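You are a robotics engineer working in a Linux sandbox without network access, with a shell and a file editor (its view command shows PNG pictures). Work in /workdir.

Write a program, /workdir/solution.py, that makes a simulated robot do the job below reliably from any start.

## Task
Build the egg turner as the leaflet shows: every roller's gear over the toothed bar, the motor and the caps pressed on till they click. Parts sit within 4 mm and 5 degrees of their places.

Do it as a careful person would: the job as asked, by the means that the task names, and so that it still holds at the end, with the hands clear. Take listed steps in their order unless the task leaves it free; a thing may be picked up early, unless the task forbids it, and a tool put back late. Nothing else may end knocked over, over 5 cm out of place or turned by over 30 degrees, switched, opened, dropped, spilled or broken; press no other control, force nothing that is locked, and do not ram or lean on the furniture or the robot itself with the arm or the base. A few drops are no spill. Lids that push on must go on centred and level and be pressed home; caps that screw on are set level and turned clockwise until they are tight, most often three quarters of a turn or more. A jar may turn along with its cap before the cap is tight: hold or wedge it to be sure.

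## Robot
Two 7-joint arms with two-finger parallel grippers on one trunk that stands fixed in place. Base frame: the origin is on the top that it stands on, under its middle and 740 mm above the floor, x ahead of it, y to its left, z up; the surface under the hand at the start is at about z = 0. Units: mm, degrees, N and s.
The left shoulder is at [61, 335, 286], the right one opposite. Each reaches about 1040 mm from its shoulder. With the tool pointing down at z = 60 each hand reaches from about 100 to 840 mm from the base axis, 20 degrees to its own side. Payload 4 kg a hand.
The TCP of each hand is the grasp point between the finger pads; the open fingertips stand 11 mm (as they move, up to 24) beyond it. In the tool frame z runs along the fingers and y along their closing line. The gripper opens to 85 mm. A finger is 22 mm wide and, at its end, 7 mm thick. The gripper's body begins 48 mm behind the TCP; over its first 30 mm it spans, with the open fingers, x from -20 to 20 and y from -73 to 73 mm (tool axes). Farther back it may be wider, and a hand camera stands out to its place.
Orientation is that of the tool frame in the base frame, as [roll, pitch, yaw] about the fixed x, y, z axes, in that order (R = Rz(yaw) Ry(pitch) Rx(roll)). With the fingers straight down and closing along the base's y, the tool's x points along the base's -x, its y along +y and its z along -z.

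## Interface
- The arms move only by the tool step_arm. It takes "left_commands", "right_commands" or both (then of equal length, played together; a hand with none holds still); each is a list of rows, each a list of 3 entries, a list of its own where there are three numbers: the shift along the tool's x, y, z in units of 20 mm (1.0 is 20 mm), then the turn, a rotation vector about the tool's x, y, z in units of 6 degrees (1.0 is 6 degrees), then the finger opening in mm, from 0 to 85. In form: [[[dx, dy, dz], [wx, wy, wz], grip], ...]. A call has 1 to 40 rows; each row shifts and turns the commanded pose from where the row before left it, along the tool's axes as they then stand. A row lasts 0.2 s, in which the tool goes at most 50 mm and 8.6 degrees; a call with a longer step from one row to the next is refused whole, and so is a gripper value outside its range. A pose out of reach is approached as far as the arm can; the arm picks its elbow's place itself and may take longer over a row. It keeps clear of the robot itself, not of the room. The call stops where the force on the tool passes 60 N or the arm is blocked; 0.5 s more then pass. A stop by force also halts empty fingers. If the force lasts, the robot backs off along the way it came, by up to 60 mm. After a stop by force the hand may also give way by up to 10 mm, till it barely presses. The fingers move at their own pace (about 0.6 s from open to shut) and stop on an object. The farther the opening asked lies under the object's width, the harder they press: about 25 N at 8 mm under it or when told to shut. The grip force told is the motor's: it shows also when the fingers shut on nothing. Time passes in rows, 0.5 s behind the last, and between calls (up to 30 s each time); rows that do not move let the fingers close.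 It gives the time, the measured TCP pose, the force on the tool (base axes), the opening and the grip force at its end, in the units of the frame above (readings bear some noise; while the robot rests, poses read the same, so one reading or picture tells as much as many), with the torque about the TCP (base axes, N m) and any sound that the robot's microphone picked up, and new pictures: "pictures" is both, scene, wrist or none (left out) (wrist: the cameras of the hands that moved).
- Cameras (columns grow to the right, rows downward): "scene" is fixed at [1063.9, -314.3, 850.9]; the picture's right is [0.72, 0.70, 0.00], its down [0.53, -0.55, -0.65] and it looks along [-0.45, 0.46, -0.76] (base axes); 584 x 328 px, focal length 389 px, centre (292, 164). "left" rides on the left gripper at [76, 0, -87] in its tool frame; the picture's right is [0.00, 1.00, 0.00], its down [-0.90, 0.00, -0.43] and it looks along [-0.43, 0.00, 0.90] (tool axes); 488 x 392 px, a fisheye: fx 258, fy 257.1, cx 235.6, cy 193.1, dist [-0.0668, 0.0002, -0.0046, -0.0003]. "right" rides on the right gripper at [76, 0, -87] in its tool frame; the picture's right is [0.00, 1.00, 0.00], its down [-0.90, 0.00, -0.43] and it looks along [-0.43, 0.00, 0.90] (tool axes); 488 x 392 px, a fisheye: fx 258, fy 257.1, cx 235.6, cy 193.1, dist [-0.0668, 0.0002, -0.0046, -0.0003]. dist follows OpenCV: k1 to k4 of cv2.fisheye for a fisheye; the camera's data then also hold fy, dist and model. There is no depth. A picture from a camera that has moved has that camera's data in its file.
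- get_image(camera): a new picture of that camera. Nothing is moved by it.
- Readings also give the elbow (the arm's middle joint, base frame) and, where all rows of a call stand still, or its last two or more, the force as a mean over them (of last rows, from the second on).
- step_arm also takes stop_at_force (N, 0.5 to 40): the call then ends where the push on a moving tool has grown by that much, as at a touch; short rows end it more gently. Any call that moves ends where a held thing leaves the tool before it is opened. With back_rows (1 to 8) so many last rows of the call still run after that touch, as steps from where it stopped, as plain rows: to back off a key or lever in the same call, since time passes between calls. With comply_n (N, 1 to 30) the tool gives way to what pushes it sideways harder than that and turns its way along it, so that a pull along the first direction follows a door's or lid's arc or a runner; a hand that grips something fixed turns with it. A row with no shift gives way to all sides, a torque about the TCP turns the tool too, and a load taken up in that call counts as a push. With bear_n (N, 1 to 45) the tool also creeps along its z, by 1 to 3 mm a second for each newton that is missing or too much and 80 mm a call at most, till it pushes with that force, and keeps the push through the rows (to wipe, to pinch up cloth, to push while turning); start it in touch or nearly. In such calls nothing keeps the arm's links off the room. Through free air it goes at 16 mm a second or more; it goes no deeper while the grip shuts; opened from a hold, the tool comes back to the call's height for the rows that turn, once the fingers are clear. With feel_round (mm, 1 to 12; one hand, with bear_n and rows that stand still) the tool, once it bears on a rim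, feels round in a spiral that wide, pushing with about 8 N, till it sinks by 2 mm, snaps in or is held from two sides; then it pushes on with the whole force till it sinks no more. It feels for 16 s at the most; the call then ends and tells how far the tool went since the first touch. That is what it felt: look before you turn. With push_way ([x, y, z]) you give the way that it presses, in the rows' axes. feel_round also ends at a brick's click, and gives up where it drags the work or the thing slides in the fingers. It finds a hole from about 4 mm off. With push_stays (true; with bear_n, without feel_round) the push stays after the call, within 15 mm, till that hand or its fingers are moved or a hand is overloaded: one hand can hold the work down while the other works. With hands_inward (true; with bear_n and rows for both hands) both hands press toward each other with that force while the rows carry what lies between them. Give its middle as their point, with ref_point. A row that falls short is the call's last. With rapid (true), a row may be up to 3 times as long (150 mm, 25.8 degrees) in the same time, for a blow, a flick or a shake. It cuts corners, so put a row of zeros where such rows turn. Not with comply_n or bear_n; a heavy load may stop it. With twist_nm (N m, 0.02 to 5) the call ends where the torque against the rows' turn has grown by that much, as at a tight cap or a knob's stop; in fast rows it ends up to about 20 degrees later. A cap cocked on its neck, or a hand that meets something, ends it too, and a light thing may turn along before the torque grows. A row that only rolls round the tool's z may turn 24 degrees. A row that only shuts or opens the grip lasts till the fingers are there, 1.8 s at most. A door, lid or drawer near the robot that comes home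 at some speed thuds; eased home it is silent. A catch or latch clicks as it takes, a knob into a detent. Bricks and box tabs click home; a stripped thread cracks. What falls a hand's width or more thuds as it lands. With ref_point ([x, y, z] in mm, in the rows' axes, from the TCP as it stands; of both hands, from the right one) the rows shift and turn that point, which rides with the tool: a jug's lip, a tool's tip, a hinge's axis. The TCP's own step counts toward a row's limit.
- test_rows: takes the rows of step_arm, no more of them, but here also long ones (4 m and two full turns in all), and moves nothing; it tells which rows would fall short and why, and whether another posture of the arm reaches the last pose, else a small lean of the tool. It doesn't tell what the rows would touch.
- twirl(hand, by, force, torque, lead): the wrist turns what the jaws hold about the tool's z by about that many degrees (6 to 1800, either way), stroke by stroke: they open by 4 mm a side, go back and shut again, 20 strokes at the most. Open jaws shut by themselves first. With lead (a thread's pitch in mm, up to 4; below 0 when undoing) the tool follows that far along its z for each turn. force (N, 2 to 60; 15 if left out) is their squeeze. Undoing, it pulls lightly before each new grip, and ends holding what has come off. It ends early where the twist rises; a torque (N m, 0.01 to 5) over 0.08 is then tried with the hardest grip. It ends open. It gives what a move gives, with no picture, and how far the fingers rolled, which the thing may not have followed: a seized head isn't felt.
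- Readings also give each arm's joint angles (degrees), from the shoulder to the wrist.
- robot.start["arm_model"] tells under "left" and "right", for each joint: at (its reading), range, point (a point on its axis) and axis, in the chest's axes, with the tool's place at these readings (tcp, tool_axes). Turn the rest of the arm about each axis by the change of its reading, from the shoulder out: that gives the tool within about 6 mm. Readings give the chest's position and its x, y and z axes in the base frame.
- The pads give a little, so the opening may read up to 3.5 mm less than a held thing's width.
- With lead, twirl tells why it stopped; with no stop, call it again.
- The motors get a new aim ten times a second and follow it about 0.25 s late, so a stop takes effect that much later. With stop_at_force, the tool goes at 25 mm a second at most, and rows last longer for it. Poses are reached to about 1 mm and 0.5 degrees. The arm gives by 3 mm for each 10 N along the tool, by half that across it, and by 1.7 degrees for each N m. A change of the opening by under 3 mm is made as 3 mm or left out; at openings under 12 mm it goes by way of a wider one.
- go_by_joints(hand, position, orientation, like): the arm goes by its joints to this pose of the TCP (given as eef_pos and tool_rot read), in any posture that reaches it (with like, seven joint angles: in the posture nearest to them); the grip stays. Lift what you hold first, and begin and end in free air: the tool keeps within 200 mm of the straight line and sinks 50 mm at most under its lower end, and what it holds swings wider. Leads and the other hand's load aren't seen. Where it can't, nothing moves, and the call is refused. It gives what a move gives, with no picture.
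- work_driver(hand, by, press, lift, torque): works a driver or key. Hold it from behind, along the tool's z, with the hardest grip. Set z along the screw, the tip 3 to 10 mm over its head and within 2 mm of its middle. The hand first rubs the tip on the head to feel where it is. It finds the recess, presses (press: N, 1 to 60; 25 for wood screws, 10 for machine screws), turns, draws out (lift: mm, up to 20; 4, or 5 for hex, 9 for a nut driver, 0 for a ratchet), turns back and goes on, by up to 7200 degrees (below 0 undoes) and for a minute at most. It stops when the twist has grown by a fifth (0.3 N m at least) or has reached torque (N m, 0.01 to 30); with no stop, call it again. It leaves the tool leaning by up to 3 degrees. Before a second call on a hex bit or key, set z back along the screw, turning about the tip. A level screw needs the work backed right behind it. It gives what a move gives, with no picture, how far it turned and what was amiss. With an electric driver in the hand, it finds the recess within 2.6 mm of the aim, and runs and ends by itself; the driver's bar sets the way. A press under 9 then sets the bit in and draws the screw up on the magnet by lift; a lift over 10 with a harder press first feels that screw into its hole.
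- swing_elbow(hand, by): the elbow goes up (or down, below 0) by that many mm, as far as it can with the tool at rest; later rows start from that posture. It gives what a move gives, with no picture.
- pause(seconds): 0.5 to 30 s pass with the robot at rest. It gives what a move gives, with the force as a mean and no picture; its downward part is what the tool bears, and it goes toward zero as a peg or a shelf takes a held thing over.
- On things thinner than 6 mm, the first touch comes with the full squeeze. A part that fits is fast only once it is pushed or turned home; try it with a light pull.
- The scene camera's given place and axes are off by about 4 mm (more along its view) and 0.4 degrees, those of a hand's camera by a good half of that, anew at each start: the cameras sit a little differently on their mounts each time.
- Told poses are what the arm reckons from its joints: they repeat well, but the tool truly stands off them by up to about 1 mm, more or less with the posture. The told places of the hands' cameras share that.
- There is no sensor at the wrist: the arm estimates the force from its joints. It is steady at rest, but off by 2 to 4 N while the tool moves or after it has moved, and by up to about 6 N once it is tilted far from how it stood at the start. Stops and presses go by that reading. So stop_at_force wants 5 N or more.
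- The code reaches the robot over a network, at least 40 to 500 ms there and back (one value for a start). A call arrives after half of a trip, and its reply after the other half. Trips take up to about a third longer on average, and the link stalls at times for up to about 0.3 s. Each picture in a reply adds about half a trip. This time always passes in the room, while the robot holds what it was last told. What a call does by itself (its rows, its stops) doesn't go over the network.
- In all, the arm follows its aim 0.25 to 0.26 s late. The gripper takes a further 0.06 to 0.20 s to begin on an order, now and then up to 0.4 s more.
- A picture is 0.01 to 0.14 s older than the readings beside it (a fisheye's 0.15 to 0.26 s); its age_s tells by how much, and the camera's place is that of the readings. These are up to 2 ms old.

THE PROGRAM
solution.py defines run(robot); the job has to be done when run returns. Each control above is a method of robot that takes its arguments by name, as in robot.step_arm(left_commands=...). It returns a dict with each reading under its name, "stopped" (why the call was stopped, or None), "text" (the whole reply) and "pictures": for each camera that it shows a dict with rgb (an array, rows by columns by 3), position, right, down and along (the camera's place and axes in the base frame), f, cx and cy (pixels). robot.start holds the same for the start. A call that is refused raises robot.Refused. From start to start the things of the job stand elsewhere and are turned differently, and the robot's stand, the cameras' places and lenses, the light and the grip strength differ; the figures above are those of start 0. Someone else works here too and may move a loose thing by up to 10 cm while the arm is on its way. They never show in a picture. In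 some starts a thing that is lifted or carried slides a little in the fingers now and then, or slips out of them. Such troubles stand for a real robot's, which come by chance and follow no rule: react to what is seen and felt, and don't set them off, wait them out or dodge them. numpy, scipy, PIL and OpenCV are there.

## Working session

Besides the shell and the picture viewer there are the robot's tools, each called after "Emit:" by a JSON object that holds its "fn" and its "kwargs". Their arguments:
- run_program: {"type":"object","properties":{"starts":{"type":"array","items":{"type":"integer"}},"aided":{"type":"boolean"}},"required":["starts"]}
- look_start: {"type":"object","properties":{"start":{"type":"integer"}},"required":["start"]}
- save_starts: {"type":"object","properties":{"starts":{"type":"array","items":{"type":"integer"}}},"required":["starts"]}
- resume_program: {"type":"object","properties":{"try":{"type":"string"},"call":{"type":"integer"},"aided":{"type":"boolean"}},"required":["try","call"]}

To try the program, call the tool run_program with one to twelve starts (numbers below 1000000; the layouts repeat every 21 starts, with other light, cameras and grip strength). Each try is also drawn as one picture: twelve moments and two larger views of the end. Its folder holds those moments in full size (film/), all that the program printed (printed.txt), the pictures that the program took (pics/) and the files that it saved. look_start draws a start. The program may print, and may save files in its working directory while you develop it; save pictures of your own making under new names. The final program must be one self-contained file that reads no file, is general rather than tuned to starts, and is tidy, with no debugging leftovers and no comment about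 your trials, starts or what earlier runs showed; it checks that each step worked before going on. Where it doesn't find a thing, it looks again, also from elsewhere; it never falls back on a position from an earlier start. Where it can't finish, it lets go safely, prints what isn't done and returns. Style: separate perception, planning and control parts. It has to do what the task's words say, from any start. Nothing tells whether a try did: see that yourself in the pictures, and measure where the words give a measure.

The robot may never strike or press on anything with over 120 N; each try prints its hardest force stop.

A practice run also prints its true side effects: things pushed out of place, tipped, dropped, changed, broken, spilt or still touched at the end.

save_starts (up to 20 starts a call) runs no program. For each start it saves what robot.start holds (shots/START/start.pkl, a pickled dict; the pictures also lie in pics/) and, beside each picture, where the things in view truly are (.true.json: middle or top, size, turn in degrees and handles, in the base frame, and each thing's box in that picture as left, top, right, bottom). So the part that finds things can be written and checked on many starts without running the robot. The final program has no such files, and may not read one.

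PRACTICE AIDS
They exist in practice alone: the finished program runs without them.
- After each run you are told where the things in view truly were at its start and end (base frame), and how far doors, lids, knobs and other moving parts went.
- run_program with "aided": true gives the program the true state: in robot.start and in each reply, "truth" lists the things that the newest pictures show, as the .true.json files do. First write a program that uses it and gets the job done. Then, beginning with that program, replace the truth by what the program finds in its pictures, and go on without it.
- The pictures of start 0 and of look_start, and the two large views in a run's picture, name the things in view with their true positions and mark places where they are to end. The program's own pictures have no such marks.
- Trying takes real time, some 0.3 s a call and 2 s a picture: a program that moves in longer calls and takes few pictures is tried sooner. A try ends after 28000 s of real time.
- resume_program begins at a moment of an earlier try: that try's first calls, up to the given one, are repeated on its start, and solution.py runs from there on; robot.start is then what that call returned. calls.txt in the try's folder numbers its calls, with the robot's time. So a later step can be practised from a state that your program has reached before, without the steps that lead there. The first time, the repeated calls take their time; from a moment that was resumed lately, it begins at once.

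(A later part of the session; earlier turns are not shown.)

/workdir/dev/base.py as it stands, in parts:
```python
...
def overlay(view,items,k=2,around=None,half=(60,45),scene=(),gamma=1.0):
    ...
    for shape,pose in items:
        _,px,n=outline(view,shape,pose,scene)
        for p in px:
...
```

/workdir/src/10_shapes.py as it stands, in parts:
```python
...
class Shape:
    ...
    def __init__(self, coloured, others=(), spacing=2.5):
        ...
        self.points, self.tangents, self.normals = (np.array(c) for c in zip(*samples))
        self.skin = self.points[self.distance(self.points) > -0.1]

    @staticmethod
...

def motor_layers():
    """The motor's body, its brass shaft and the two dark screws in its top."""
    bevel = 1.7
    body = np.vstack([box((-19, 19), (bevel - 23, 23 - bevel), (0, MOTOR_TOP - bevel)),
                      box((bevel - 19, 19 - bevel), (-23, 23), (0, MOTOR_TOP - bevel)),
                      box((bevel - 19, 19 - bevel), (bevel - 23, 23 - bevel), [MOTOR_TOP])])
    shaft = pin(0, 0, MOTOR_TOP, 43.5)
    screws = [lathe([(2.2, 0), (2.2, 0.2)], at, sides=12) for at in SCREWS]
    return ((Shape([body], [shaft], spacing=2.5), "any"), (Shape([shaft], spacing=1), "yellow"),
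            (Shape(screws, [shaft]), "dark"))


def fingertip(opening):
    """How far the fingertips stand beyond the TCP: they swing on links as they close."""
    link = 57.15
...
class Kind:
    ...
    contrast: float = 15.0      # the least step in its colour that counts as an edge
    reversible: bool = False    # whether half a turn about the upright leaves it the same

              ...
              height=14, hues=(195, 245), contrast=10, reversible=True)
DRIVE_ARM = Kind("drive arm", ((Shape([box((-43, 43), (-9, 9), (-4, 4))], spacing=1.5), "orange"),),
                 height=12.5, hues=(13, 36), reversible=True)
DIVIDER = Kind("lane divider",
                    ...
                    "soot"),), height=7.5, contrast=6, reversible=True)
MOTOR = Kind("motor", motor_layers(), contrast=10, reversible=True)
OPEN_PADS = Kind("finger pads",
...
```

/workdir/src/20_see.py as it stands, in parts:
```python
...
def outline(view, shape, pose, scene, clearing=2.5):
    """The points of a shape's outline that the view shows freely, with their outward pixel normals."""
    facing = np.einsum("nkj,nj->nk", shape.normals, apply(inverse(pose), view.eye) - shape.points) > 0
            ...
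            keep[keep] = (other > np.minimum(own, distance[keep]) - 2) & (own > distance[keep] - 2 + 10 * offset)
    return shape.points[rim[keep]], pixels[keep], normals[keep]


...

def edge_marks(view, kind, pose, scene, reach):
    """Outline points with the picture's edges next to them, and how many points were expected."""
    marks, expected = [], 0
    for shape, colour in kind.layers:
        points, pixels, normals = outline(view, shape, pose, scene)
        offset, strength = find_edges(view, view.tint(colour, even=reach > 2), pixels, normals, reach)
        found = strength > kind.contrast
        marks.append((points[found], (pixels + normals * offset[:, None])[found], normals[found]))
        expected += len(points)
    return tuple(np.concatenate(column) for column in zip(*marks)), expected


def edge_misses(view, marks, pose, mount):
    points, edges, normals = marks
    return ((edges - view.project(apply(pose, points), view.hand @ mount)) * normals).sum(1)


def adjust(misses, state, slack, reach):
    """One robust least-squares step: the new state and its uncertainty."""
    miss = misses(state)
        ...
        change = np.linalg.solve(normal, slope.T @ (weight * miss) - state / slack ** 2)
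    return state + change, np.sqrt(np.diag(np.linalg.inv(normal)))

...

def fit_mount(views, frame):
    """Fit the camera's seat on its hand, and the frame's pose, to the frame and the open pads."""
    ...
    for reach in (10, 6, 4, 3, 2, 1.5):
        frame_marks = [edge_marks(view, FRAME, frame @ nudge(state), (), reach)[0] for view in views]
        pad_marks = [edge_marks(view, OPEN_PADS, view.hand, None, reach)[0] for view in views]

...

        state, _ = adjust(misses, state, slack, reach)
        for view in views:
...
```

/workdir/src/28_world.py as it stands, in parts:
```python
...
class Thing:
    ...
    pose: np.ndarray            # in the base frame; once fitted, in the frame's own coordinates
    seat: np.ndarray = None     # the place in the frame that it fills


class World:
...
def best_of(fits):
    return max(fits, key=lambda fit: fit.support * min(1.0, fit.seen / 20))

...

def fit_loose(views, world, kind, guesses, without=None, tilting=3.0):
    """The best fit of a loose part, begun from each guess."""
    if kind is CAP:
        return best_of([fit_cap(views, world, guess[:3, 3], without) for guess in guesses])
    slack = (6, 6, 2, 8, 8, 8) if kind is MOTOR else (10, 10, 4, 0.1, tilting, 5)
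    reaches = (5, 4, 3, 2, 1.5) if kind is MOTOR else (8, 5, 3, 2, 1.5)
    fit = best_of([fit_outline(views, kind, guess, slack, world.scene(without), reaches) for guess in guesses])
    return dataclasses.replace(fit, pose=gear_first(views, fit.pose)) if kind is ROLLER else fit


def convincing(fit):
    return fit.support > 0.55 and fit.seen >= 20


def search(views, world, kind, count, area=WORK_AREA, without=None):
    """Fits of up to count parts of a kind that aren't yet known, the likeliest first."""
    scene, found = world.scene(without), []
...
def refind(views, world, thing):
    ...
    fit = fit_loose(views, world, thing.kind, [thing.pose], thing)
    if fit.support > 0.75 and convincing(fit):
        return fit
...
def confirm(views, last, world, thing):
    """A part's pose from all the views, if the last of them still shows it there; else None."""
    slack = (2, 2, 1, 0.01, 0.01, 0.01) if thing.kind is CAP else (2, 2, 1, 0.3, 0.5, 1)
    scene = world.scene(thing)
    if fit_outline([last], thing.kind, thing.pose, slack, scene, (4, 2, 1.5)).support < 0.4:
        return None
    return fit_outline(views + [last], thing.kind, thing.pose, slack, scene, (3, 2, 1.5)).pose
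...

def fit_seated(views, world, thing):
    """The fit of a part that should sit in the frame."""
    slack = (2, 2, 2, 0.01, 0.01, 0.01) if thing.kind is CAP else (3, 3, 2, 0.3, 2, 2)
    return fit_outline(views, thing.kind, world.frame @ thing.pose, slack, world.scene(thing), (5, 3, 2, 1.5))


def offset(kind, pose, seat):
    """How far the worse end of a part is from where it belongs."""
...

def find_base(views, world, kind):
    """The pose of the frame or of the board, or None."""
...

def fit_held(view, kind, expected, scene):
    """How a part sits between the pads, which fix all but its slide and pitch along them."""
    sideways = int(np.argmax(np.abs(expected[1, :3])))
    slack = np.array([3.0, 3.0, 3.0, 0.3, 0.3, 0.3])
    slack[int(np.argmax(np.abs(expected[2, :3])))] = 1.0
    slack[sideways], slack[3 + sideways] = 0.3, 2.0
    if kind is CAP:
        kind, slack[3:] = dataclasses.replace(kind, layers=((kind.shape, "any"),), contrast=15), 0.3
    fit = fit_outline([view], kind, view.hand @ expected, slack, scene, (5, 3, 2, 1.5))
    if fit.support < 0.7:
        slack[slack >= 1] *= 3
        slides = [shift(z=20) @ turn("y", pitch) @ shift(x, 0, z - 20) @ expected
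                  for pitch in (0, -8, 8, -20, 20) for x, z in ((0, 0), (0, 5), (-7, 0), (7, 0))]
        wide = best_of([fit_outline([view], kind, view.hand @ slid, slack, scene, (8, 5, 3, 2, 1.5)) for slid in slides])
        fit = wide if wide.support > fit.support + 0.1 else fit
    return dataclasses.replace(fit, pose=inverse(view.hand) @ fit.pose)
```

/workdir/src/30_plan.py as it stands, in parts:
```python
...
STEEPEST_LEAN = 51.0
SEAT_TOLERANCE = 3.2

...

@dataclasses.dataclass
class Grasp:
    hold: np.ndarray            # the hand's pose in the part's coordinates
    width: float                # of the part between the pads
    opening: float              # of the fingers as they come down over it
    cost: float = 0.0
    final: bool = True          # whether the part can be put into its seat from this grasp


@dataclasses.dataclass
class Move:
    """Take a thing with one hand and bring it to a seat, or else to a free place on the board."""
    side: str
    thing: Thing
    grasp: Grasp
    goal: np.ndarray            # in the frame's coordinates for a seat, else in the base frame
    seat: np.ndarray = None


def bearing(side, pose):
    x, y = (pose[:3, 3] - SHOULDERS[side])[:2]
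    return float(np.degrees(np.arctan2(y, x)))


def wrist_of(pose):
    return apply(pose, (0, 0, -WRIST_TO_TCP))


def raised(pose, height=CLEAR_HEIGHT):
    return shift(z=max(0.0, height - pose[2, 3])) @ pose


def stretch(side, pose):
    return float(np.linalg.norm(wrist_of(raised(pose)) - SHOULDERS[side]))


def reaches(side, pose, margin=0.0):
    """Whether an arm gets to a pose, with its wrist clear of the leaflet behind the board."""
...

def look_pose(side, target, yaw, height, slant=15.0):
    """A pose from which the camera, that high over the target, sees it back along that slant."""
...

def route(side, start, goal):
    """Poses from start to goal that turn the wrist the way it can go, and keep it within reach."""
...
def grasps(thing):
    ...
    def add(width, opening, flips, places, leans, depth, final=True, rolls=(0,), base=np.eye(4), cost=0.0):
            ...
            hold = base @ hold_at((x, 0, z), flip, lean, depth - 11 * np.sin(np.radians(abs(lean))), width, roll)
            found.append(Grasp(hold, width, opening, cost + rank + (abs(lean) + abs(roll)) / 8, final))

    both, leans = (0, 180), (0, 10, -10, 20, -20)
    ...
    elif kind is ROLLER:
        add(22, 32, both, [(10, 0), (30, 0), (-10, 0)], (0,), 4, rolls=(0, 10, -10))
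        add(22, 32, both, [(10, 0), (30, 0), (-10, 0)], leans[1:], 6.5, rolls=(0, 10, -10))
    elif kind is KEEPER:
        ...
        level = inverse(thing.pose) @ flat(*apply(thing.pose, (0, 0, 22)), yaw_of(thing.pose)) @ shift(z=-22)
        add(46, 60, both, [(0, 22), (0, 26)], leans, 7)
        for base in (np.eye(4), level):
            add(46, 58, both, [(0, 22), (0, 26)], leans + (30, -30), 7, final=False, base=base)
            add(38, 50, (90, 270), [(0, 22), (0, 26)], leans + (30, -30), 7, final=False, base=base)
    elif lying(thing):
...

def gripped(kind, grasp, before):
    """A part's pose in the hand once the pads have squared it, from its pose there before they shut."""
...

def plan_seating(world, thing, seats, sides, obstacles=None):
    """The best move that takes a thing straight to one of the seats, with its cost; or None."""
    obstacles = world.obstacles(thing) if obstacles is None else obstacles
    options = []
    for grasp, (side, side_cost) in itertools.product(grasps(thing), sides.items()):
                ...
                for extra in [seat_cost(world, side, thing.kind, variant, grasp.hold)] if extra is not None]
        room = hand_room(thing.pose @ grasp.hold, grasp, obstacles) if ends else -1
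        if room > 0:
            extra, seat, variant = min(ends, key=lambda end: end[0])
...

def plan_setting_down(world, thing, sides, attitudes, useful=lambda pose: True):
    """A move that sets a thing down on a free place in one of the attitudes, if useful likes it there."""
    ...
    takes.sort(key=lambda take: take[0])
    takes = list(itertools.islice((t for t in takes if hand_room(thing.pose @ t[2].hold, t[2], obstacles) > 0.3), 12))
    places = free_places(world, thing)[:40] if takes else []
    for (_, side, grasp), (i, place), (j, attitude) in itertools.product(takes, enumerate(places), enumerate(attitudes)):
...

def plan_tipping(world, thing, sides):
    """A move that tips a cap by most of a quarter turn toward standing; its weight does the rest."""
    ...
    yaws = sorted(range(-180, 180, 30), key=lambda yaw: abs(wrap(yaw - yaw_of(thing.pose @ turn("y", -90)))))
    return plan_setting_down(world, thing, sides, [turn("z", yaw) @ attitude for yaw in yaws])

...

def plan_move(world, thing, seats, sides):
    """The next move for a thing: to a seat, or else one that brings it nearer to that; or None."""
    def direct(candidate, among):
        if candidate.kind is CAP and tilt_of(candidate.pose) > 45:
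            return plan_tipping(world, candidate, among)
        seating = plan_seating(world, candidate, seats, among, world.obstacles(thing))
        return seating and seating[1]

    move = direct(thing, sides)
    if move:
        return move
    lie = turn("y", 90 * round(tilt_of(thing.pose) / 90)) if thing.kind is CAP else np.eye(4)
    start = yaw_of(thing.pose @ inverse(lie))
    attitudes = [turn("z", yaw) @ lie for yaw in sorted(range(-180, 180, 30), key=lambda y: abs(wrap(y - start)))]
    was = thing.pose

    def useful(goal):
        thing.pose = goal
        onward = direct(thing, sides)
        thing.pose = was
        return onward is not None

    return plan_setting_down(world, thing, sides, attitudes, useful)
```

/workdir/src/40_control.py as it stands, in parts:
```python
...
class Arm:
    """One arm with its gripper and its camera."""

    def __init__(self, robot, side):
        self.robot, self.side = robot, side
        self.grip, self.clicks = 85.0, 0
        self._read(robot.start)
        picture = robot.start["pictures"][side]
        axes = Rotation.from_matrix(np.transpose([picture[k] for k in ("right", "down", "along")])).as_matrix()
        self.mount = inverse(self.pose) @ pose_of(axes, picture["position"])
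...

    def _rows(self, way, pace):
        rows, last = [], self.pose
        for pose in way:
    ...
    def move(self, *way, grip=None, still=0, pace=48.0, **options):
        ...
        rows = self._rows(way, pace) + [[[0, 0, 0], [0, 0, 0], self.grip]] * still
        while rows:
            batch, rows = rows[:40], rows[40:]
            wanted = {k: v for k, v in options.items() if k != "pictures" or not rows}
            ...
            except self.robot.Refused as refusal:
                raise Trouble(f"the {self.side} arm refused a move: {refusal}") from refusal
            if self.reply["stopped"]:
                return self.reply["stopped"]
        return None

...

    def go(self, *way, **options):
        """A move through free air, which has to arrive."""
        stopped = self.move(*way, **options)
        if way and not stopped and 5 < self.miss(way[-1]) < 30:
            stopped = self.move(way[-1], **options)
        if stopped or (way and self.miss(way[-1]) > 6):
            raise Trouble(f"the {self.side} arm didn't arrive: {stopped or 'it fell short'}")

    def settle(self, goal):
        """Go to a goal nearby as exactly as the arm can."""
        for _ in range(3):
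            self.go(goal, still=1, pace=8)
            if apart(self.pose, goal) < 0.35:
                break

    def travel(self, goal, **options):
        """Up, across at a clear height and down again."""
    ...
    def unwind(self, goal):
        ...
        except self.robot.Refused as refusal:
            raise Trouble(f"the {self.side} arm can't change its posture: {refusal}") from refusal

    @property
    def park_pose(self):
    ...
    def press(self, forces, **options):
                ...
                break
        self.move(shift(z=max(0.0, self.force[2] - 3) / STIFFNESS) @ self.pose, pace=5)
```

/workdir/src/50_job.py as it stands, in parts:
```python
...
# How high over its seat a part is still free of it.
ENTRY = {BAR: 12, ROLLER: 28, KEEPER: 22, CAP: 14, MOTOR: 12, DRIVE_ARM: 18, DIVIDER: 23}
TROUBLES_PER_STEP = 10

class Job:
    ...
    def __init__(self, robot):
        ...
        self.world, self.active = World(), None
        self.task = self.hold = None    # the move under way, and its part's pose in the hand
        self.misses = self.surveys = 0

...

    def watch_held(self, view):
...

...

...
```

View /workdir/v/a.png

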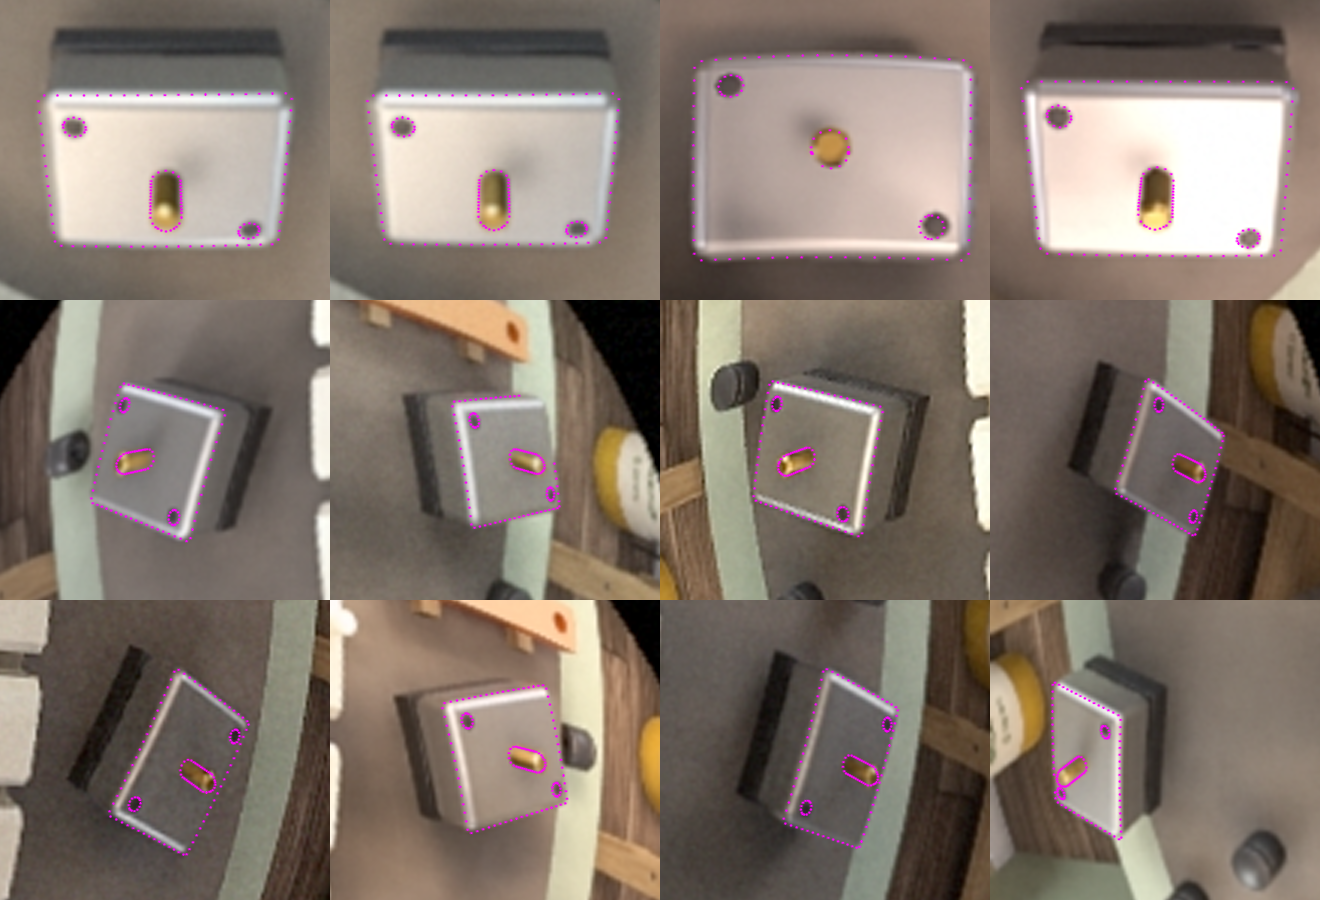

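```bash
cd /workdir/dev; cat > t.py <<'EOF'
from ed import *
between("def motor_layers():","def fingertip(",'''def motor_layers():
    """The motor's rounded lid, its brass shaft and the two dark screws in the lid."""
    def level(inset, z):
        return box((inset - 20, 20 - inset), (inset - 25, 25 - inset), [z])

    lid = np.vstack([level(0.6, MOTOR_TOP - 2.2), level(2.2, MOTOR_TOP - 0.6), level(4.5, MOTOR_TOP)])
    body = np.vstack([level(0, 0), level(0, MOTOR_TOP - 4.5), level(0.7, MOTOR_TOP - 2.2)])
    shaft = pin(0, 0, MOTOR_TOP, 43.3)
    screws = [lathe([(2.2, 0), (2.2, 0.2)], at, sides=12) for at in SCREWS]
    return ((Shape([lid], [body, shaft]), "any"), (Shape([shaft], spacing=1), "yellow"),
            (Shape(screws, [shaft]), "dark"))


''')
sub('''        self.skin = self.points[self.distance(self.points) > -0.1]
''','''        edges = np.array([point for hull in hulls for point, _, _ in self._edge_samples(hull, spacing)])
        self.skin = edges[self.distance(edges) > -0.1]
''')
sub('''    reversible: bool = False ''','''    tolerance: float = 0.8      # how many pixels an edge may lie off its outline
    reversible: bool = False ''')
sub('MOTOR = Kind("motor", motor_layers(), contrast=10, reversible=True)','MOTOR = Kind("motor", motor_layers(), contrast=10, tolerance=1.2, reversible=True)')
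sub('box((-43, 43), (-9, 9), (-4, 4))], spacing=1.5), "orange"),),\n                 height=12.5','box((-43, 43), (-9, 9), (-4.3, 4.3))], spacing=1.5), "orange"),),\n                 height=12.5')
# ends
sub('''    return shape.points[rim[keep]], pixels[keep], normals[keep]
''','''    return rim[keep], pixels[keep], normals[keep]
''')
sub('"""The points of a shape\'s outline that the view shows freely, with their outward pixel normals."""','"""Which edge points of a shape the view shows on its outline, with their pixels and outward normals."""')
between("def edge_marks(","def adjust(",'''def edge_marks(view, kind, pose, scene, reach):
    """The outline's points, the picture's edges next to them and their normals; then, for each point,
    whether an edge was found and whether it lies across the shape's length."""
    marks = []
    for shape, colour in kind.layers:
        rim, pixels, normals = outline(view, shape, pose, scene)
        offset, strength = find_edges(view, view.tint(colour, even=reach > 2), pixels, normals, reach)
        marks.append((shape.points[rim], pixels + normals * offset[:, None], normals,
                      strength > kind.contrast, np.abs(shape.tangents[rim, 0]) < 0.5))
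    return Marks(*(np.concatenate(column) for column in zip(*marks)))


def edge_misses(view, marks, pose, mount):
    misses = ((marks.edges - view.project(apply(pose, marks.points), view.hand @ mount)) * marks.normals).sum(1)
    return misses[marks.found]


''')
sub('''def edge_marks(view, kind, pose, scene, reach):
    """The outline's points, the picture's edges next to them and their normals; then, for each point,
    whether an edge was found and whether it lies across the shape's length."""
''','''@dataclasses.dataclass
class Marks:
    points: np.ndarray          # on a shape's outline, in its own coordinates
    edges: np.ndarray           # the pixels of the edges next to them
    normals: np.ndarray
    found: np.ndarray           # whether that edge is strong enough to count
    across: np.ndarray          # whether the outline runs across the shape's length there


def edge_marks(view, kind, pose, scene, reach):
''')
between("@dataclasses.dataclass\nclass Fit:","def fit_mount(",'''@dataclasses.dataclass
class Fit:
    pose: np.ndarray
    seen: int = 0               # how many outline points were expected in the pictures
    support: float = 0.0        # the share of them that the pictures bear out
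    ends: float = 0.0           # that share among the points at the shape's ends

    @property
    def score(self):
        return (self.support + 0.3 * self.ends) * min(1.0, self.seen / 20)


def fit_outline(views, kind, guess, slack, scene=(), reaches=(8, 5, 3, 2, 1.5)):
    """Move a shape till its outline lies on the edges in the views.

    slack tells how far the guess may be off: three shifts and three turns in the shape's axes.
    The state's last entry is the blur's share: how much wider than its shape a thing looks.
    """
    slack, state = np.r_[slack, 0.3], np.zeros(7)
    for reach in reaches:
        marks = [edge_marks(view, kind, guess @ nudge(state), scene, reach) for view in views]
        found, across = np.concatenate([m.found for m in marks]), np.concatenate([m.across for m in marks])
        if found.sum() < 8:
            return Fit(guess @ nudge(state), len(found))

        def misses(x):
            pose = guess @ nudge(x)
            return np.concatenate([edge_misses(v, m, pose, v.mount) for v, m in zip(views, marks)]) - x[6]

        state = adjust(misses, state, slack, reach)
    miss = np.full(len(found), np.inf)
    miss[found] = np.abs(misses(state))
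    ends = np.mean(miss[across] < 1.5 * kind.tolerance) if across.sum() > 1 else 0.5
    return Fit(guess @ nudge(state), len(found), float(np.mean(miss < kind.tolerance)), float(ends))


''')
sub('"""One robust least-squares step: the new state and its uncertainty."""','"""One robust least-squares step toward the state that makes the misses small."""')
sub("    return state + change, np.sqrt(np.diag(np.linalg.inv(normal)))","    return state + change")
sub("frame @ nudge(state), (), reach)[0] for view","frame @ nudge(state), (), reach) for view")
sub("view.hand, None, reach)[0] for view","view.hand, None, reach) for view")
sub("state, _ = adjust(","state = adjust(")
sub("key=lambda fit: fit.support * min(1.0, fit.seen / 20))","key=lambda fit: fit.score)")
between("def fit_loose(","def convincing(",'''def fit_loose(views, world, kind, guesses, without=None, tilting=3.0):
    """The best fit of a loose part, begun from each guess."""
    if kind is CAP:
        return best_of([fit_cap(views, world, guess[:3, 3], without) for guess in guesses])
    slack = (6, 6, 2, 8, 8, 8) if kind is MOTOR else (10, 10, 4, 0.1, tilting, 5)
    reaches = (5, 4, 3, 2, 1.5) if kind is MOTOR else (8, 5, 3, 2, 1.5)
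    scene = world.scene(without)
    fit = best_of([fit_outline(views, kind, guess, slack, scene, reaches) for guess in guesses])
    if tilt_of(fit.pose) < 6:
        level = flat(*fit.pose[:3, 3], yaw_of(fit.pose))
        level = fit_outline(views, kind, level, (3, 3, 3, 0.01, 0.01, 3), scene, (3, 2, 1.5))
        fit = level if level.support > fit.support - 0.06 else fit
    return dataclasses.replace(fit, pose=gear_first(views, fit.pose)) if kind is ROLLER else fit


''')
sub('''    if fit.support > 0.75 and convincing(fit):''','''    if fit.support > 0.7 and fit.ends >= 0.4 and convincing(fit):''')
sub('''    slack = (2, 2, 1, 0.01, 0.01, 0.01) if thing.kind is CAP else (2, 2, 1, 0.3, 0.5, 1)
    scene = world.scene(thing)
    if fit_outline([last], thing.kind, thing.pose, slack, scene, (4, 2, 1.5)).support < 0.4:
        return None''','''    slack = (2, 2, 1, 0.01, 0.01, 0.01 if thing.kind is CAP else 1)
    scene = world.scene(thing)
    if fit_outline([last], thing.kind, thing.pose, slack, scene, (4, 2, 1.5)).score < 0.55:
        return None''')
between("def fit_seated(","def offset(",'''def fit_seated(views, world, thing):
    """The fit of a part that should sit in the frame: it leaves little play but along its length."""
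    slack = (1, 1, 0.5, 0.01, 0.01, 0.01) if thing.kind is CAP else (2, 1, 0.3, 0.01, 0.05, 0.5)
    return fit_outline(views, thing.kind, world.frame @ thing.pose, slack, world.scene(thing), (3, 2, 1.5))


''')
between("def fit_held(",None,'''def fit_held(view, kind, expected, scene):
    """How a part sits between the pads, and whether it has slid there: they leave it free in their plane."""
    sideways, upright = (int(np.argmax(np.abs(expected[row, :3]))) for row in (1, 2))
    slack = np.array([0.8, 0.8, 0.8, 0.2, 0.2, 0.2])
    slack[upright], slack[sideways], slack[3 + sideways] = 0.4, 0.3, 0.3
    if kind is CAP:
        kind = dataclasses.replace(kind, layers=((kind.shape, "any"),), contrast=15)
    fit = fit_outline([view], kind, view.hand @ expected, slack, scene, (3, 2, 1.5))
    slid = False
    if fit.support < 0.85 or fit.ends < 0.5:
        slack[:3], slack[sideways], slack[3 + sideways] = 4.0, 0.3, 1.0 if kind is CAP else 4.0
        slides = [shift(z=20) @ turn("y", pitch) @ shift(x, 0, z - 20) @ expected
                  for pitch in (0, -8, 8, -20, 20) for x, z in ((0, 0), (0, 5), (-7, 0), (7, 0))]
        wide = best_of([fit_outline([view], kind, view.hand @ pose, slack, scene) for pose in slides])
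        if wide.score > fit.score + 0.1:
            fit, slid = wide, True
    return dataclasses.replace(fit, pose=inverse(view.hand) @ fit.pose), slid


''')
# planner
between("def look_pose(","def route(",'''def look_pose(side, target, yaw, height, slant=15.0, aside=0.0):
    """A pose from which the camera, that high over the target and that far to its left, looks back at it."""
    def candidate(turned, lean):
        place = target[:2] + height * np.tan(np.radians(slant)) * heading(turned) + aside * heading(turned + 90)
        return camera_pose(np.r_[place, target[2] + height], turned, lean)

    outward = bearing(side, shift(*target))
    pose = candidate(outward + np.clip(wrap(yaw - outward), -WRIST_TURN + 15, WRIST_TURN - 15), 0)
    if stretch(side, pose) < REACH + 30:
        return pulled_in(side, pose)
    for lean in (0, 10, 20):
        pose = candidate(outward, lean)
        if reaches(side, pose):
            break
    return pulled_in(side, pose)


''')
sub('''            found.append(Grasp(hold, width, opening, cost + rank + (abs(lean) + abs(roll)) / 8, final))
''','''            total = cost + rank + (abs(lean) + abs(roll)) / 8
            found.extend([Grasp(hold, width, opening, total, final), Grasp(hold, width, width + 5, total + 4, final)])
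''')
sub("add(22, 32, both, [(10, 0), (30, 0), (-10, 0)], (0,), 4,","add(22, 32, both, [(-7, 0), (20, 0), (-25, 0)], (0,), 4.5,")
sub("add(22, 32, both, [(10, 0), (30, 0), (-10, 0)], leans[1:]","add(22, 32, both, [(-7, 0), (20, 0), (-25, 0)], leans[1:]")
sub("add(46, 60, both,","add(50, 62, both,");sub("add(46, 58, both,","add(50, 62, both,");sub("add(38, 50, (90, 270)","add(40, 52, (90, 270)")
sub("def plan_seating(world, thing, seats, sides, obstacles=None):","def plan_seating(world, thing, seats, sides, least_room=0.0):")
sub("    obstacles = world.obstacles(thing) if obstacles is None else obstacles\n    options = []","    obstacles, options = world.obstacles(thing), []")
sub("if ends else -1\n        if room > 0:","if ends else -np.inf\n        if room > least_room:")
sub("def plan_setting_down(world, thing, sides, attitudes, useful=lambda pose: True):","def plan_setting_down(world, thing, sides, attitudes, least_room, useful=lambda pose: True):")
sub("    takes = list(itertools.islice((t for t in takes if hand_room(thing.pose @ t[2].hold, t[2], obstacles) > 0.3), 12))\n","    roomy = (take for take in takes if hand_room(thing.pose @ take[2].hold, take[2], obstacles) > least_room)\n    takes = list(itertools.islice(roomy, 12))\n")
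sub("def plan_tipping(world, thing, sides):","def plan_tipping(world, thing, sides, least_room):")
sub("@ attitude for yaw in yaws])","@ attitude for yaw in yaws], least_room)")
between("def plan_move(",None,'''def plan_move(world, thing, seats, sides):
    """The next move for a thing: to a seat, or else one that brings it nearer to that; or None."""
    def direct(least_room):
        if thing.kind is CAP and tilt_of(thing.pose) > 45:
            return plan_tipping(world, thing, sides, least_room)
        seating = plan_seating(world, thing, seats, sides, least_room)
        return seating and seating[1]

    def useful(goal):
        was, thing.pose = thing.pose, goal
        onward = direct(0.3)
        thing.pose = was
        return onward is not None

    lie = turn("y", 90 * round(tilt_of(thing.pose) / 90)) if thing.kind is CAP else np.eye(4)
    start = yaw_of(thing.pose @ inverse(lie))
    attitudes = [turn("z", yaw) @ lie for yaw in sorted(range(-180, 180, 30), key=lambda y: abs(wrap(y - start)))]
    for least_room in (0.3, -2.5):
        move = direct(least_room) or plan_setting_down(world, thing, sides, attitudes, least_room, useful)
        if move:
            return move
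    return None


''')
# control
sub('''    """One arm with its gripper and its camera."""''','''    """One arm with its gripper and its camera.

    Rows build on the pose last commanded, which the robot doesn't tell. aim is the arm's own
    account of it; each arrival, which scatters a little, corrects that account by a share.
    """''')
sub('''        self._read(robot.start)
''','''        self._read(robot.start)
        self._forget_aim()
''')
sub('''    def _rows(self, way, pace):
        rows, last = [], self.pose''','''    def _forget_aim(self):
        self.aim, self.arrivals = self.pose, 0

    def _rows(self, way, pace):
        rows, last = [], self.aim''')
sub('''        while rows:
            batch, rows''','''        self.aim = way[-1] if way else self.aim
        while rows:
            batch, rows''')
sub('''                raise Trouble(f"the {self.side} arm refused''','''                self._forget_aim()
                raise Trouble(f"the {self.side} arm refused''')
sub('''            if self.reply["stopped"]:
                return''','''            if self.reply["stopped"]:
                self._forget_aim()
                return''')
between("    def go(self","    def travel(",'''    def go(self, *way, **options):
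        """A move through free air, which has to arrive."""
        stopped = self.move(*way, **options)
        if way and not stopped and self.miss(way[-1]) > 4:
            self._forget_aim()
            stopped = self.move(way[-1], **options)
        if stopped or (way and self.miss(way[-1]) > 6):
            self._forget_aim()
            raise Trouble(f"the {self.side} arm didn't arrive: {stopped or 'it fell short'}")
        if way:
            self.arrivals += 1
            self.aim = self.aim @ nudge(max(0.25, 1 / self.arrivals) * six_of(inverse(self.aim) @ self.pose))

''')
sub('''posture: {refusal}") from refusal
''','''posture: {refusal}") from refusal
        self._forget_aim()
''')
sub('''        self.move(shift(z=max(0.0, self.force[2] - 3) / STIFFNESS) @ self.pose, pace=5)
''','''        self._forget_aim()
        self.move(shift(z=max(0.0, self.force[2] - 3) / STIFFNESS) @ self.pose, pace=5)
        self._forget_aim()
''')
# job
sub('''            stations = ((150, 32), (160, -5)) if small else ((230, 20),)''','''            stations = ((150, 30, 25), (160, 0, -25)) if small else ((230, 20, 55), (210, 15, -55))''')
sub('''        self.task = self.hold = None    # the move under way, and its part's pose in the hand
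''','''        self.task = None                # the move under way, once its part is in the hand
        self.taken = self.hold = None   # that part's pose in the hand: as it was gripped, and as last seen
''')
between("    def watch_held(","    # ---- Handling",'''    def watch_held(self, view):
        """Bring the held part's pose in the hand up to date."""
        fit, slid = fit_held(view, self.held.kind, self.taken, self.world.scene())
        print("  held", round(fit.support, 2), round(fit.ends, 2), fit.seen, "SLID" * slid, six_of(inverse(self.taken) @ fit.pose))
        if fit.support < 0.4:
            raise Trouble(f"the {self.held.kind.name} isn't in the hand as it was")
        self.hold, self.taken = fit.pose, fit.pose if slid else self.taken

    def check(self, thing):
        """Look from the side whether a part sits in its seat; if it doesn't, it counts as loose again."""
        arm, world, yaw = self.active, self.world, yaw_of(self.active.pose)
        target, views = (world.frame @ thing.pose)[:3, 3], []
        inward = np.sign((world.frame[:2, 3] - target[:2]) @ heading(yaw + 90) + 1e-6)
        for station in ((200, 20, 60 * inward), (190, 5, -15 * inward)):
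            views.append(arm.look(look_pose(arm.side, target, yaw, *station), grip=85))
            self.watch_frame(views[-1])
            fit = fit_seated(views, world, thing)
            off = offset(thing.kind, fit.pose, world.frame @ thing.seat)
            print("  check", thing.kind.name, round(fit.support, 2), round(fit.ends, 2), fit.seen, six_of(inverse(world.frame @ thing.seat) @ fit.pose), round(off, 1))
            if convincing(fit) and fit.score > 0.85 and off < SEAT_TOLERANCE:
                thing.pose = shift(x=(inverse(world.frame) @ fit.pose)[0, 3] - thing.seat[0, 3]) @ thing.seat
                return
        world.unfit(thing, fit.pose)
        raise Trouble(f"a {thing.kind.name} doesn't sit in its place")

''')
sub('''        arm.settle(shift(z=rise - 3) @ hand)
        if arm.feel(hand) > 2.5:''','''        arm.move(shift(z=rise - 3) @ hand)
        if arm.feel(hand) > 2.5:''')
sub('''        self.task, self.hold, self.misses = move, gripped(thing.kind, grasp, hold), 0
''','''        self.task, self.misses = move, 0
        self.taken = self.hold = gripped(thing.kind, grasp, hold)
''')
between("    def lower(","    def press_home(",'''    def lower(self, goal):
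        """Bring the held part down into its seat. Tells how high over that the hand came to rest."""
        arm, kind = self.active, self.held.kind
        self.line_up(goal, 70 - apply(goal, kind.shape.corners)[:, 2].min(), direct=False)
        self.line_up(shift(y=-2.5 if kind is BAR else 0) @ goal, ENTRY[kind], direct=True)
        goal = shift(y=0.5 if kind is BAR else 0) @ goal @ shift(x=(0.0, 0.8, -0.8)[self.misses])
        hand = self.world.frame @ goal @ inverse(self.hold)
        arm.move(shift(z=ENTRY[kind] - 2) @ hand, still=1)
        gap = arm.feel(shift(z=-0.5) @ hand, pace=2.5) - 0.5
        print("  down", kind.name, (arm.pose - hand)[:3, 3], arm.force, arm.reply["stopped"] is not None)
        return gap

''')
sub('''            self.watch_held(arm.look())
            gap = offset(thing.kind, arm.pose @ self.hold, world.frame @ move.goal)
            print("  gap", gap)
        if not snaps and gap > 3:''','''            fit, _ = fit_held(arm.look(), thing.kind, self.hold, world.scene())
            gap = overhang(thing.kind, arm.pose @ fit.pose, world.frame @ move.goal) if convincing(fit) else gap
            print("  gap", round(gap, 1), round(fit.support, 2))
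        if not snaps and gap > 3.5:''')
sub("        elif gap < 3:","        elif gap < 3.5:")
between("def offset(","def find_base(",'''def end_shifts(kind, pose, seat):
    ends = [(x, 0, 0) for x in (kind.shape.low[0], kind.shape.high[0])]
    return apply(pose, ends) - apply(seat, ends)


def offset(kind, pose, seat):
    """How far the worse end of a part is from where it belongs."""
    return float(np.linalg.norm(end_shifts(kind, pose, seat), axis=1).max())


def overhang(kind, pose, seat):
    """How far the higher end of a part is over its seat."""
    return float(end_shifts(kind, pose, seat)[:, 2].max())


''')
sub('''            self.misses = 2
''','''            self.misses = 3
''')
between("    def choose(","    def pick(",'''    def choose(self, kind, seats):
        """Pick the next loose part and look at it."""
        things = [thing for thing in self.world.loose if thing.kind is kind]
        plans = [plan for thing in things for plan in [plan_seating(self.world, thing, seats, self.sides())] if plan]
        if plans and not things[-1].disturbed:
            move = min(plans, key=lambda plan: plan[0])[1]
        else:
            move = plan_move(self.world, things[-1], seats, self.sides())
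        if move:
            return move.thing, self.examine(move.thing, move.side, yaw_of(move.thing.pose @ move.grasp.hold))
        side = min(SHOULDERS, key=lambda s: np.linalg.norm(things[-1].pose[:3, 3] - SHOULDERS[s]))
        return things[-1], self.examine(things[-1], side, bearing(side, things[-1].pose))

    def plan(self, thing, seats, views):
        """Plan a part's move; the hand that is to make it takes its own look first."""
        side = self.active.side
        move = plan_move(self.world, thing, seats, self.sides())
        if move and move.side != side:
            views = self.examine(thing, move.side, yaw_of(thing.pose @ move.grasp.hold))
            move = plan_move(self.world, thing, seats, {move.side: 0.0, side: 50.0})
        if move is None:
            self.world.loose.remove(thing)
            raise Trouble(f"there is no way to take the {thing.kind.name}")
        return move, views

''')
sub('''    seat: np.ndarray = None     # the place in the frame that it fills
''','''    seat: np.ndarray = None     # the place in the frame that it fills
    disturbed: bool = False     # whether the robot has had it in hand, so that it comes next
''')
sub('''        thing.pose = arm.pose @ self.hold
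''','''        thing.pose, thing.disturbed = arm.pose @ self.hold, True
''')
sub('''            self.pick(*self.choose(kind, seats))
''','''            thing, views = self.choose(kind, seats)
            seat = seat_under(self.world, thing, seats)
            if seat is not None:
                return self.finish(thing, seat, clicked=False)
            self.pick(*self.plan(thing, seats, views))
''')
sub('''        world.fit(thing, move.seat)
        self.check(thing)
        if snaps and arm.clicks == clicks and not self.press_home(thing):
            world.unfit(thing, world.frame @ thing.pose)
''','''        self.finish(thing, move.seat, arm.clicks > clicks)

    def finish(self, thing, seat, clicked):
        """Check a part that has been left in a seat, and press it home if it has yet to click."""
        self.world.fit(thing, seat)
        self.check(thing)
        if thing.kind in (CAP, MOTOR) and not clicked and not self.press_home(thing):
            self.world.unfit(thing, self.world.frame @ thing.pose)
''')
sub('''def gripped(''','''def seat_under(world, thing, seats):
    """The seat that a loose part already lies in, if there is one."""
    for seat in seats:
        variants = seat_variants(thing.kind, seat)
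        if min(offset(thing.kind, thing.pose, world.frame @ variant) for variant in variants) < SEAT_TOLERANCE - 0.7:
            return seat
    return None


def gripped(''')
sub("SEAT_TOLERANCE = 3.2","SEAT_TOLERANCE = 3.0")
EOF
python t.py; sed -i 's/_,px,n=outline(view,shape,pose,scene)/_,px,n=outline(view,shape,pose,scene)/' base.py; python plan_t.py 3 14 10; cat > t.py <<'EOF'
from base import *
for r in ('011_start14','011_start3'):
  V=log(r)['views']
  for i,v in enumerate(V[:112:1]):
    s=v['state']
    if s and s['held'] and v['who'][0] in('line_up','insert') and (s['held']!='roller' or i<30):
        if V[i-1]['who'][0]=='pick': taken=s['hold']
        w=world_of(s);t0=time.time();f,sl=fit_held(v['view'],KN[s['held']],taken,w.scene())
        print(i,s['held'],v['who'][0],'%.2f %.2f'%(f.support,f.ends),sl,six_of(inverse(taken)@f.pose).round(1),'%.1fs'%(time.time()-t0))
EOF
python t.py
```

```text
3 Rl1 Rl1 Rr1 Cl1 Cl1 c>l[630 350](-46,0|-60,0) c>l[630 350](119,24|89,47) Cl1 m>l[630 350](-64,30|-59,30) Dl1 2s
14 Rl1 c>l[581 400](134,0|119,0) c>l[581 400](29,24|59,47) c>l[581 400](0,10|0,9) c>l[581 400](0,24|-59,47) 3s
10 Rl1 Cl2 c>l[580 400](-3,9|0,9) c>l[580 400](0,24|-59,47) Ml1 2s
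14 toothed bar line_up 0.94 0.91 False [ 0.2  0.1 -0.   0.   0.  -0. ] 0.0s
15 toothed bar line_up 0.94 0.91 False [ 0.2  0.1  0.  -0.   0.  -0.1] 0.0s
16 toothed bar insert 0.91 0.82 False [ 0.2  0.  -0.  -0.   0.   0. ] 0.0s
20 roller line_up 0.91 0.90 False [-0.5 -0.1 -0.1  0.  -0.   0. ] 0.0s
21 roller line_up 0.98 0.90 False [-0.4 -0.1 -0.1  0.  -0.1  0. ] 0.0s
22 roller insert 0.88 1.00 False [ 0.6 -0.1 -0.1  0.  -0.1  0. ] 0.0s
26 roller line_up 0.90 0.92 False [-0.4 -0.1 -0.1  0.  -0.1 -0.1] 0.0s
27 roller line_up 0.88 0.92 False [-0.4 -0.2 -0.2  0.  -0.1 -0.1] 0.0s
28 roller insert 0.95 1.00 False [ 0.2 -0.1 -0.1  0.  -0.1 -0.1] 0.0s
75 keeper strip line_up 0.99 1.00 False [ 0.   0.1  0.1 -0.  -0.   0. ] 0.0s
76 keeper strip line_up 0.99 1.00 False [-0.   0.1  0.1 -0.  -0.  -0. ] 0.0s
77 keeper strip insert 0.98 1.00 False [-0.   0.1  0.1 -0.  -0.  -0. ] 0.0s
81 keeper strip line_up 1.00 1.00 False [ 0.1  0.  -0.  -0.   0.1 -0.1] 0.0s
82 keeper strip line_up 1.00 1.00 False [ 0.1  0.  -0.  -0.   0.1 -0.1] 0.0s
83 keeper strip insert 0.98 1.00 False [ 0.1 -0.1  0.   0.   0.1 -0. ] 0.0s
88 cap line_up 0.96 0.90 False [-0.4  0.1  0.1  0.  -0.  -0. ] 0.0s
89 cap line_up 0.92 1.00 False [-0.4  0.1  0.2  0.  -0.  -0. ] 0.0s
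94 cap line_up 1.00 1.00 False [-0.1  0.2  0.1 -0.   0.  -0. ] 0.0s
95 cap line_up 1.00 1.00 False [-0.1  0.2  0.1 -0.   0.  -0. ] 0.0s
106 cap line_up 0.96 1.00 False [-0.3 -0.1  0.1 -0.  -0.  -0. ] 0.0s
107 cap line_up 0.96 0.90 False [-0.4 -0.   0.1 -0.  -0.  -0. ] 0.0s
14 toothed bar line_up 0.98 0.91 False [-0.2  0.1 -0.  -0.  -0.  -0.1] 0.0s
15 toothed bar line_up 0.96 0.91 False [ 0.1  0.1  0.   0.  -0.  -0.1] 0.0s
16 toothed bar insert 0.90 0.89 False [-0.  -0.1  0.  -0.   0.   0. ] 0.0s
20 roller line_up 0.98 0.95 True [-0.5 -0.2 -5.3  0.   1.2  0. ] 0.9s
21 roller line_up 0.97 0.95 True [-0.8 -0.2 -4.3  0.   2.3 -0. ] 0.9s
22 roller insert 0.93 1.00 True [ 1.5 -0.2 -5.6  0.   0.9 -0.1] 0.9s
26 roller line_up 0.88 0.63 False [-0.2 -0.2 -0.   0.  -0.2  0.2] 0.0s
27 roller line_up 0.90 0.58 False [-0.2 -0.2 -0.   0.  -0.2  0.2] 0.0s
28 roller insert 1.00 1.00 False [ 0.1 -0.2 -0.   0.  -0.2  0.2] 0.0s
86 keeper strip line_up 1.00 1.00 False [-0.3  0.1  0.1 -0.  -0.2  0. ] 0.0s
87 keeper strip line_up 0.99 1.00 False [-0.3  0.1  0.1 -0.  -0.2  0. ] 0.0s
88 keeper strip insert 1.00 1.00 False [-0.3  0.1  0.1 -0.  -0.1  0. ] 0.0s
92 keeper strip line_up 1.00 1.00 False [-0.2  0.   0.  -0.  -0.   0.1] 0.0s
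93 keeper strip line_up 1.00 1.00 False [-0.2 -0.   0.   0.   0.   0.1] 0.0s
94 keeper strip insert 1.00 1.00 False [-0.2 -0.   0.   0.   0.   0.1] 0.0s
99 cap line_up 1.00 1.00 False [-0.1  0.1  0.1  0.  -0.   0. ] 0.0s
100 cap line_up 0.94 0.92 True [ 0.8 -0.2  1.9  2.1  7.4 -0. ] 0.6s
105 cap line_up 1.00 1.00 False [ 0.2 -0.   0.  -0.  -0.  -0. ] 0.0s
106 cap line_up 1.00 1.00 False [ 0.1 -0.   0.  -0.  -0.  -0. ] 0.0s
111 cap line_up 0.97 0.94 False [-0.  0.  0. -0. -0.  0.] 0.0s
```

```bash
cd /workdir/dev; cat > t.py <<'EOF'
from base import *
V=log('011_start3')['views'];ims=[]
for i,j in ((99,99),(100,99),(20,20),(26,26)):
    v=V[i];s=V[j]['state'];k=KN[s['held']];it=[(k.shape,v['hand']@s['hold'])]
    ims.append(overlay(v['view'],it,k=5,around=apply(v['hand']@s['hold'],(0 if k is CAP else -45,0,0)),half=(40,40 if k is CAP else 75),gamma=0.6))
    f=fit_outline([v['view']],dataclasses.replace(k,layers=((k.shape,'any'),),contrast=15),it[0][1],(.8,.8,.4,.2,.2,.2),world_of(s).scene(),(3,2,1.5));print(f.support,f.ends)
save(mosaic(ims,4))
for i in (18,19,20,21,23):print([t['centre'] for t in V[i]['truth'] if t['name']=='egg roller' and (t['centre'][2]>30 or abs(t['centre'][0]-V[19]['hand'][0,3])<9)],V[i]['hand'][:3,3], (V[i]['hand']@V[i]['state']['hold'])[:3,3])
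EOF
python t.py
```

```text
1.0 1.0
0.6896551724137931 0.8125
0.7127659574468085 0.7857142857142857
0.8316831683168316 0.8421052631578947
[[500.0, -185.0, 26.0]] [ 501.5 -176.7  167.3] [523.08 -52.38 130.3 ]
[[500.0, -185.0, 26.0]] [ 499.5 -177.5   68.3] [499.79 -50.94  32.62]
[[583.0, 190.0, 89.0]] [591.2 189.  112.6] [581.26 188.93  92.07]
[[580.0, 189.0, 59.0]] [589.2 188.   82.1] [580.06 188.21  60.6 ]
[[581.0, 189.0, 33.0]] [597.9 188.1 145.1] [590.32 188.42 121.79]
```

View /workdir/v/a.png

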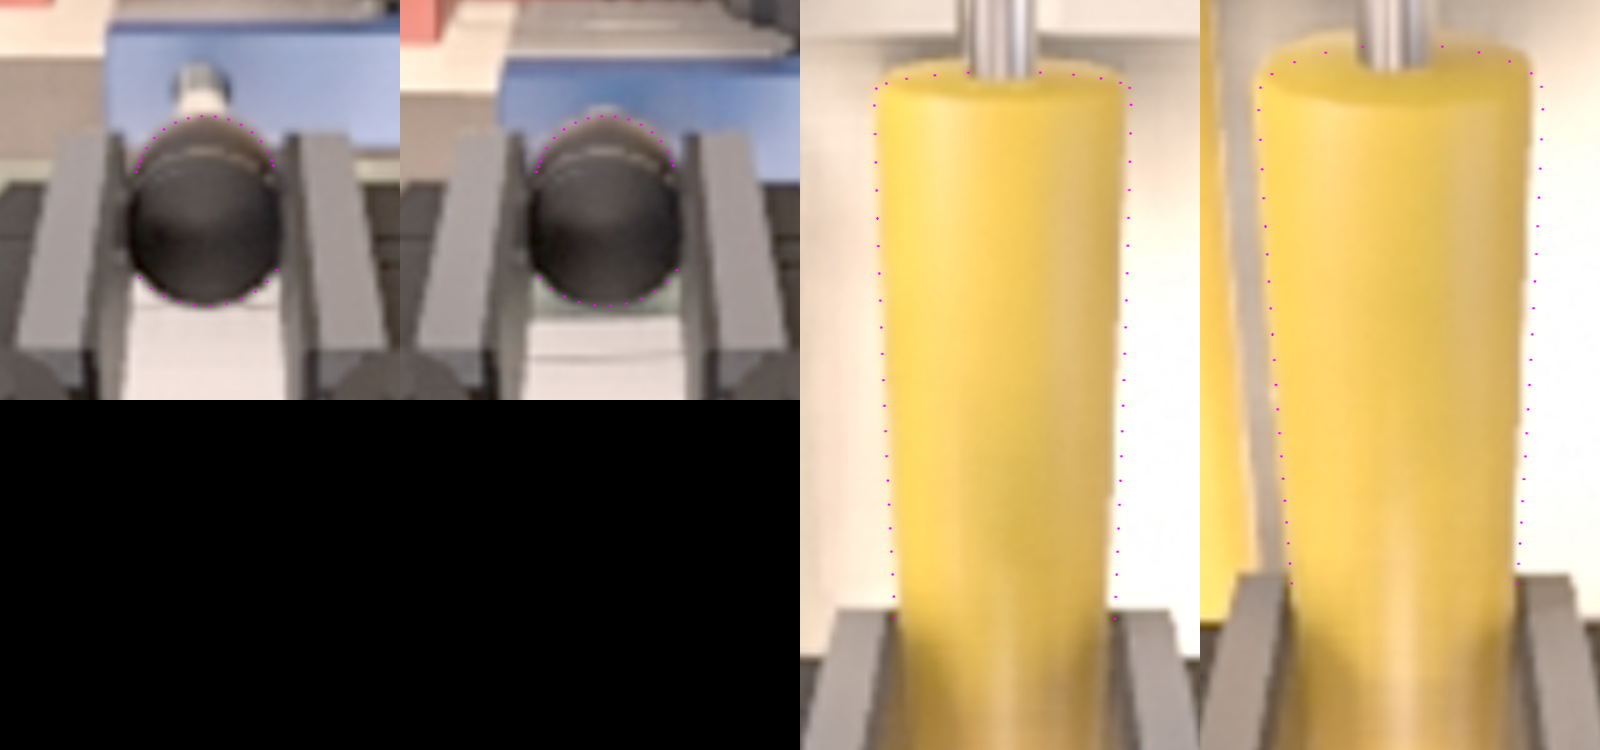

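```bash
cd /workdir/dev; cat > t.py <<'EOF'
from ed import *
sub('''    if fit.support < 0.85 or fit.ends < 0.5:
        slack[:3], slack[sideways], slack[3 + sideways] = 4.0, 0.3, 1.0 if kind is CAP else 4.0
        slides = [shift(z=20) @ turn("y", pitch) @ shift(x, 0, z - 20) @ expected
                  for pitch in (0, -8, 8, -20, 20) for x, z''','''    if fit.support < 0.8 or fit.ends < 0.5:
        slack[:3], slack[sideways], slack[3 + sideways] = 3.0, 0.3, 1.0 if kind is CAP else 3.0
        pitches = (0,) if fit.support > 0.5 else (0, -8, 8, -20, 20)
        slides = [shift(z=20) @ turn("y", pitch) @ shift(x, 0, z - 20) @ expected
                  for pitch in pitches for x, z''')
sub("[(-7, 0), (20, 0), (-25, 0)], (0,), 4.5,","[(-7, 0), (20, 0), (-25, 0)], (0,), 5.5,")
sub("move.grasp.width + (5 if thing.kind is ROLLER else 8)","arm.opening + (4 if thing.kind is ROLLER else 8)")
between("    def line_up(","    def press_home(",'''    def line_up(self, goal):
        """Hold the part over a place in the frame and look at both, till they agree."""
        arm, kind = self.active, self.held.kind
        lift = shift(z=68 - apply(goal, kind.shape.corners)[:, 2].min())
        for direct in (False, True, True):
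            hand = self.world.frame @ goal @ inverse(self.hold)
            if not reaches(arm.side, hand, margin=8):
                self.misses = len(TRIES)
                raise Trouble(f"the {kind.name} can't be brought to its place as it is held")
            view = arm.look(lift @ hand, direct)
            self.watch_held(view)
            self.watch_frame(view)
            if offset(kind, view.hand @ self.hold, lift @ self.world.frame @ goal) < 3:
                break

    def lower(self, goal):
        """Bring the held part down into its seat. Tells how high over that the hand came to rest.

        The bar comes down clear of the rear wall, and then lets that wall guide it into its channel.
        """
        arm, kind = self.active, self.held.kind
        first, last = (shift(y=-2.5), shift(y=0.5)) if kind is BAR else (np.eye(4), np.eye(4))
        self.line_up(first @ goal)
        goal = goal @ shift(x=TRIES[self.misses])
        over, hand = (self.world.frame @ step @ goal @ inverse(self.hold) for step in (first, last))
        arm.go(shift(z=ENTRY[kind] + 2) @ over, shift(z=ENTRY[kind]) @ hand, still=1, pace=15)
        gap = arm.feel(shift(z=-0.5) @ hand, pace=2.5) - 0.5
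        print("  down", kind.name, (arm.pose - hand)[:3, 3], arm.force, arm.reply["stopped"] is not None)
        return gap

''')
sub("ENTRY = {BAR: 12, ROLLER: 28, KEEPER: 22, CAP: 14, MOTOR: 12, DRIVE_ARM: 18, DIVIDER: 23}\n","ENTRY = {BAR: 10, ROLLER: 28, KEEPER: 22, CAP: 14, MOTOR: 12, DRIVE_ARM: 18, DIVIDER: 23}\nTRIES = (0.0, 0.8, -0.8)        # how far a part is shifted along its length at each try to seat it\n")
sub("elif self.misses < 3:","elif self.misses < len(TRIES):")
EOF
python t.py; cd ..; ./mk.sh
```

```text
(no output)
```

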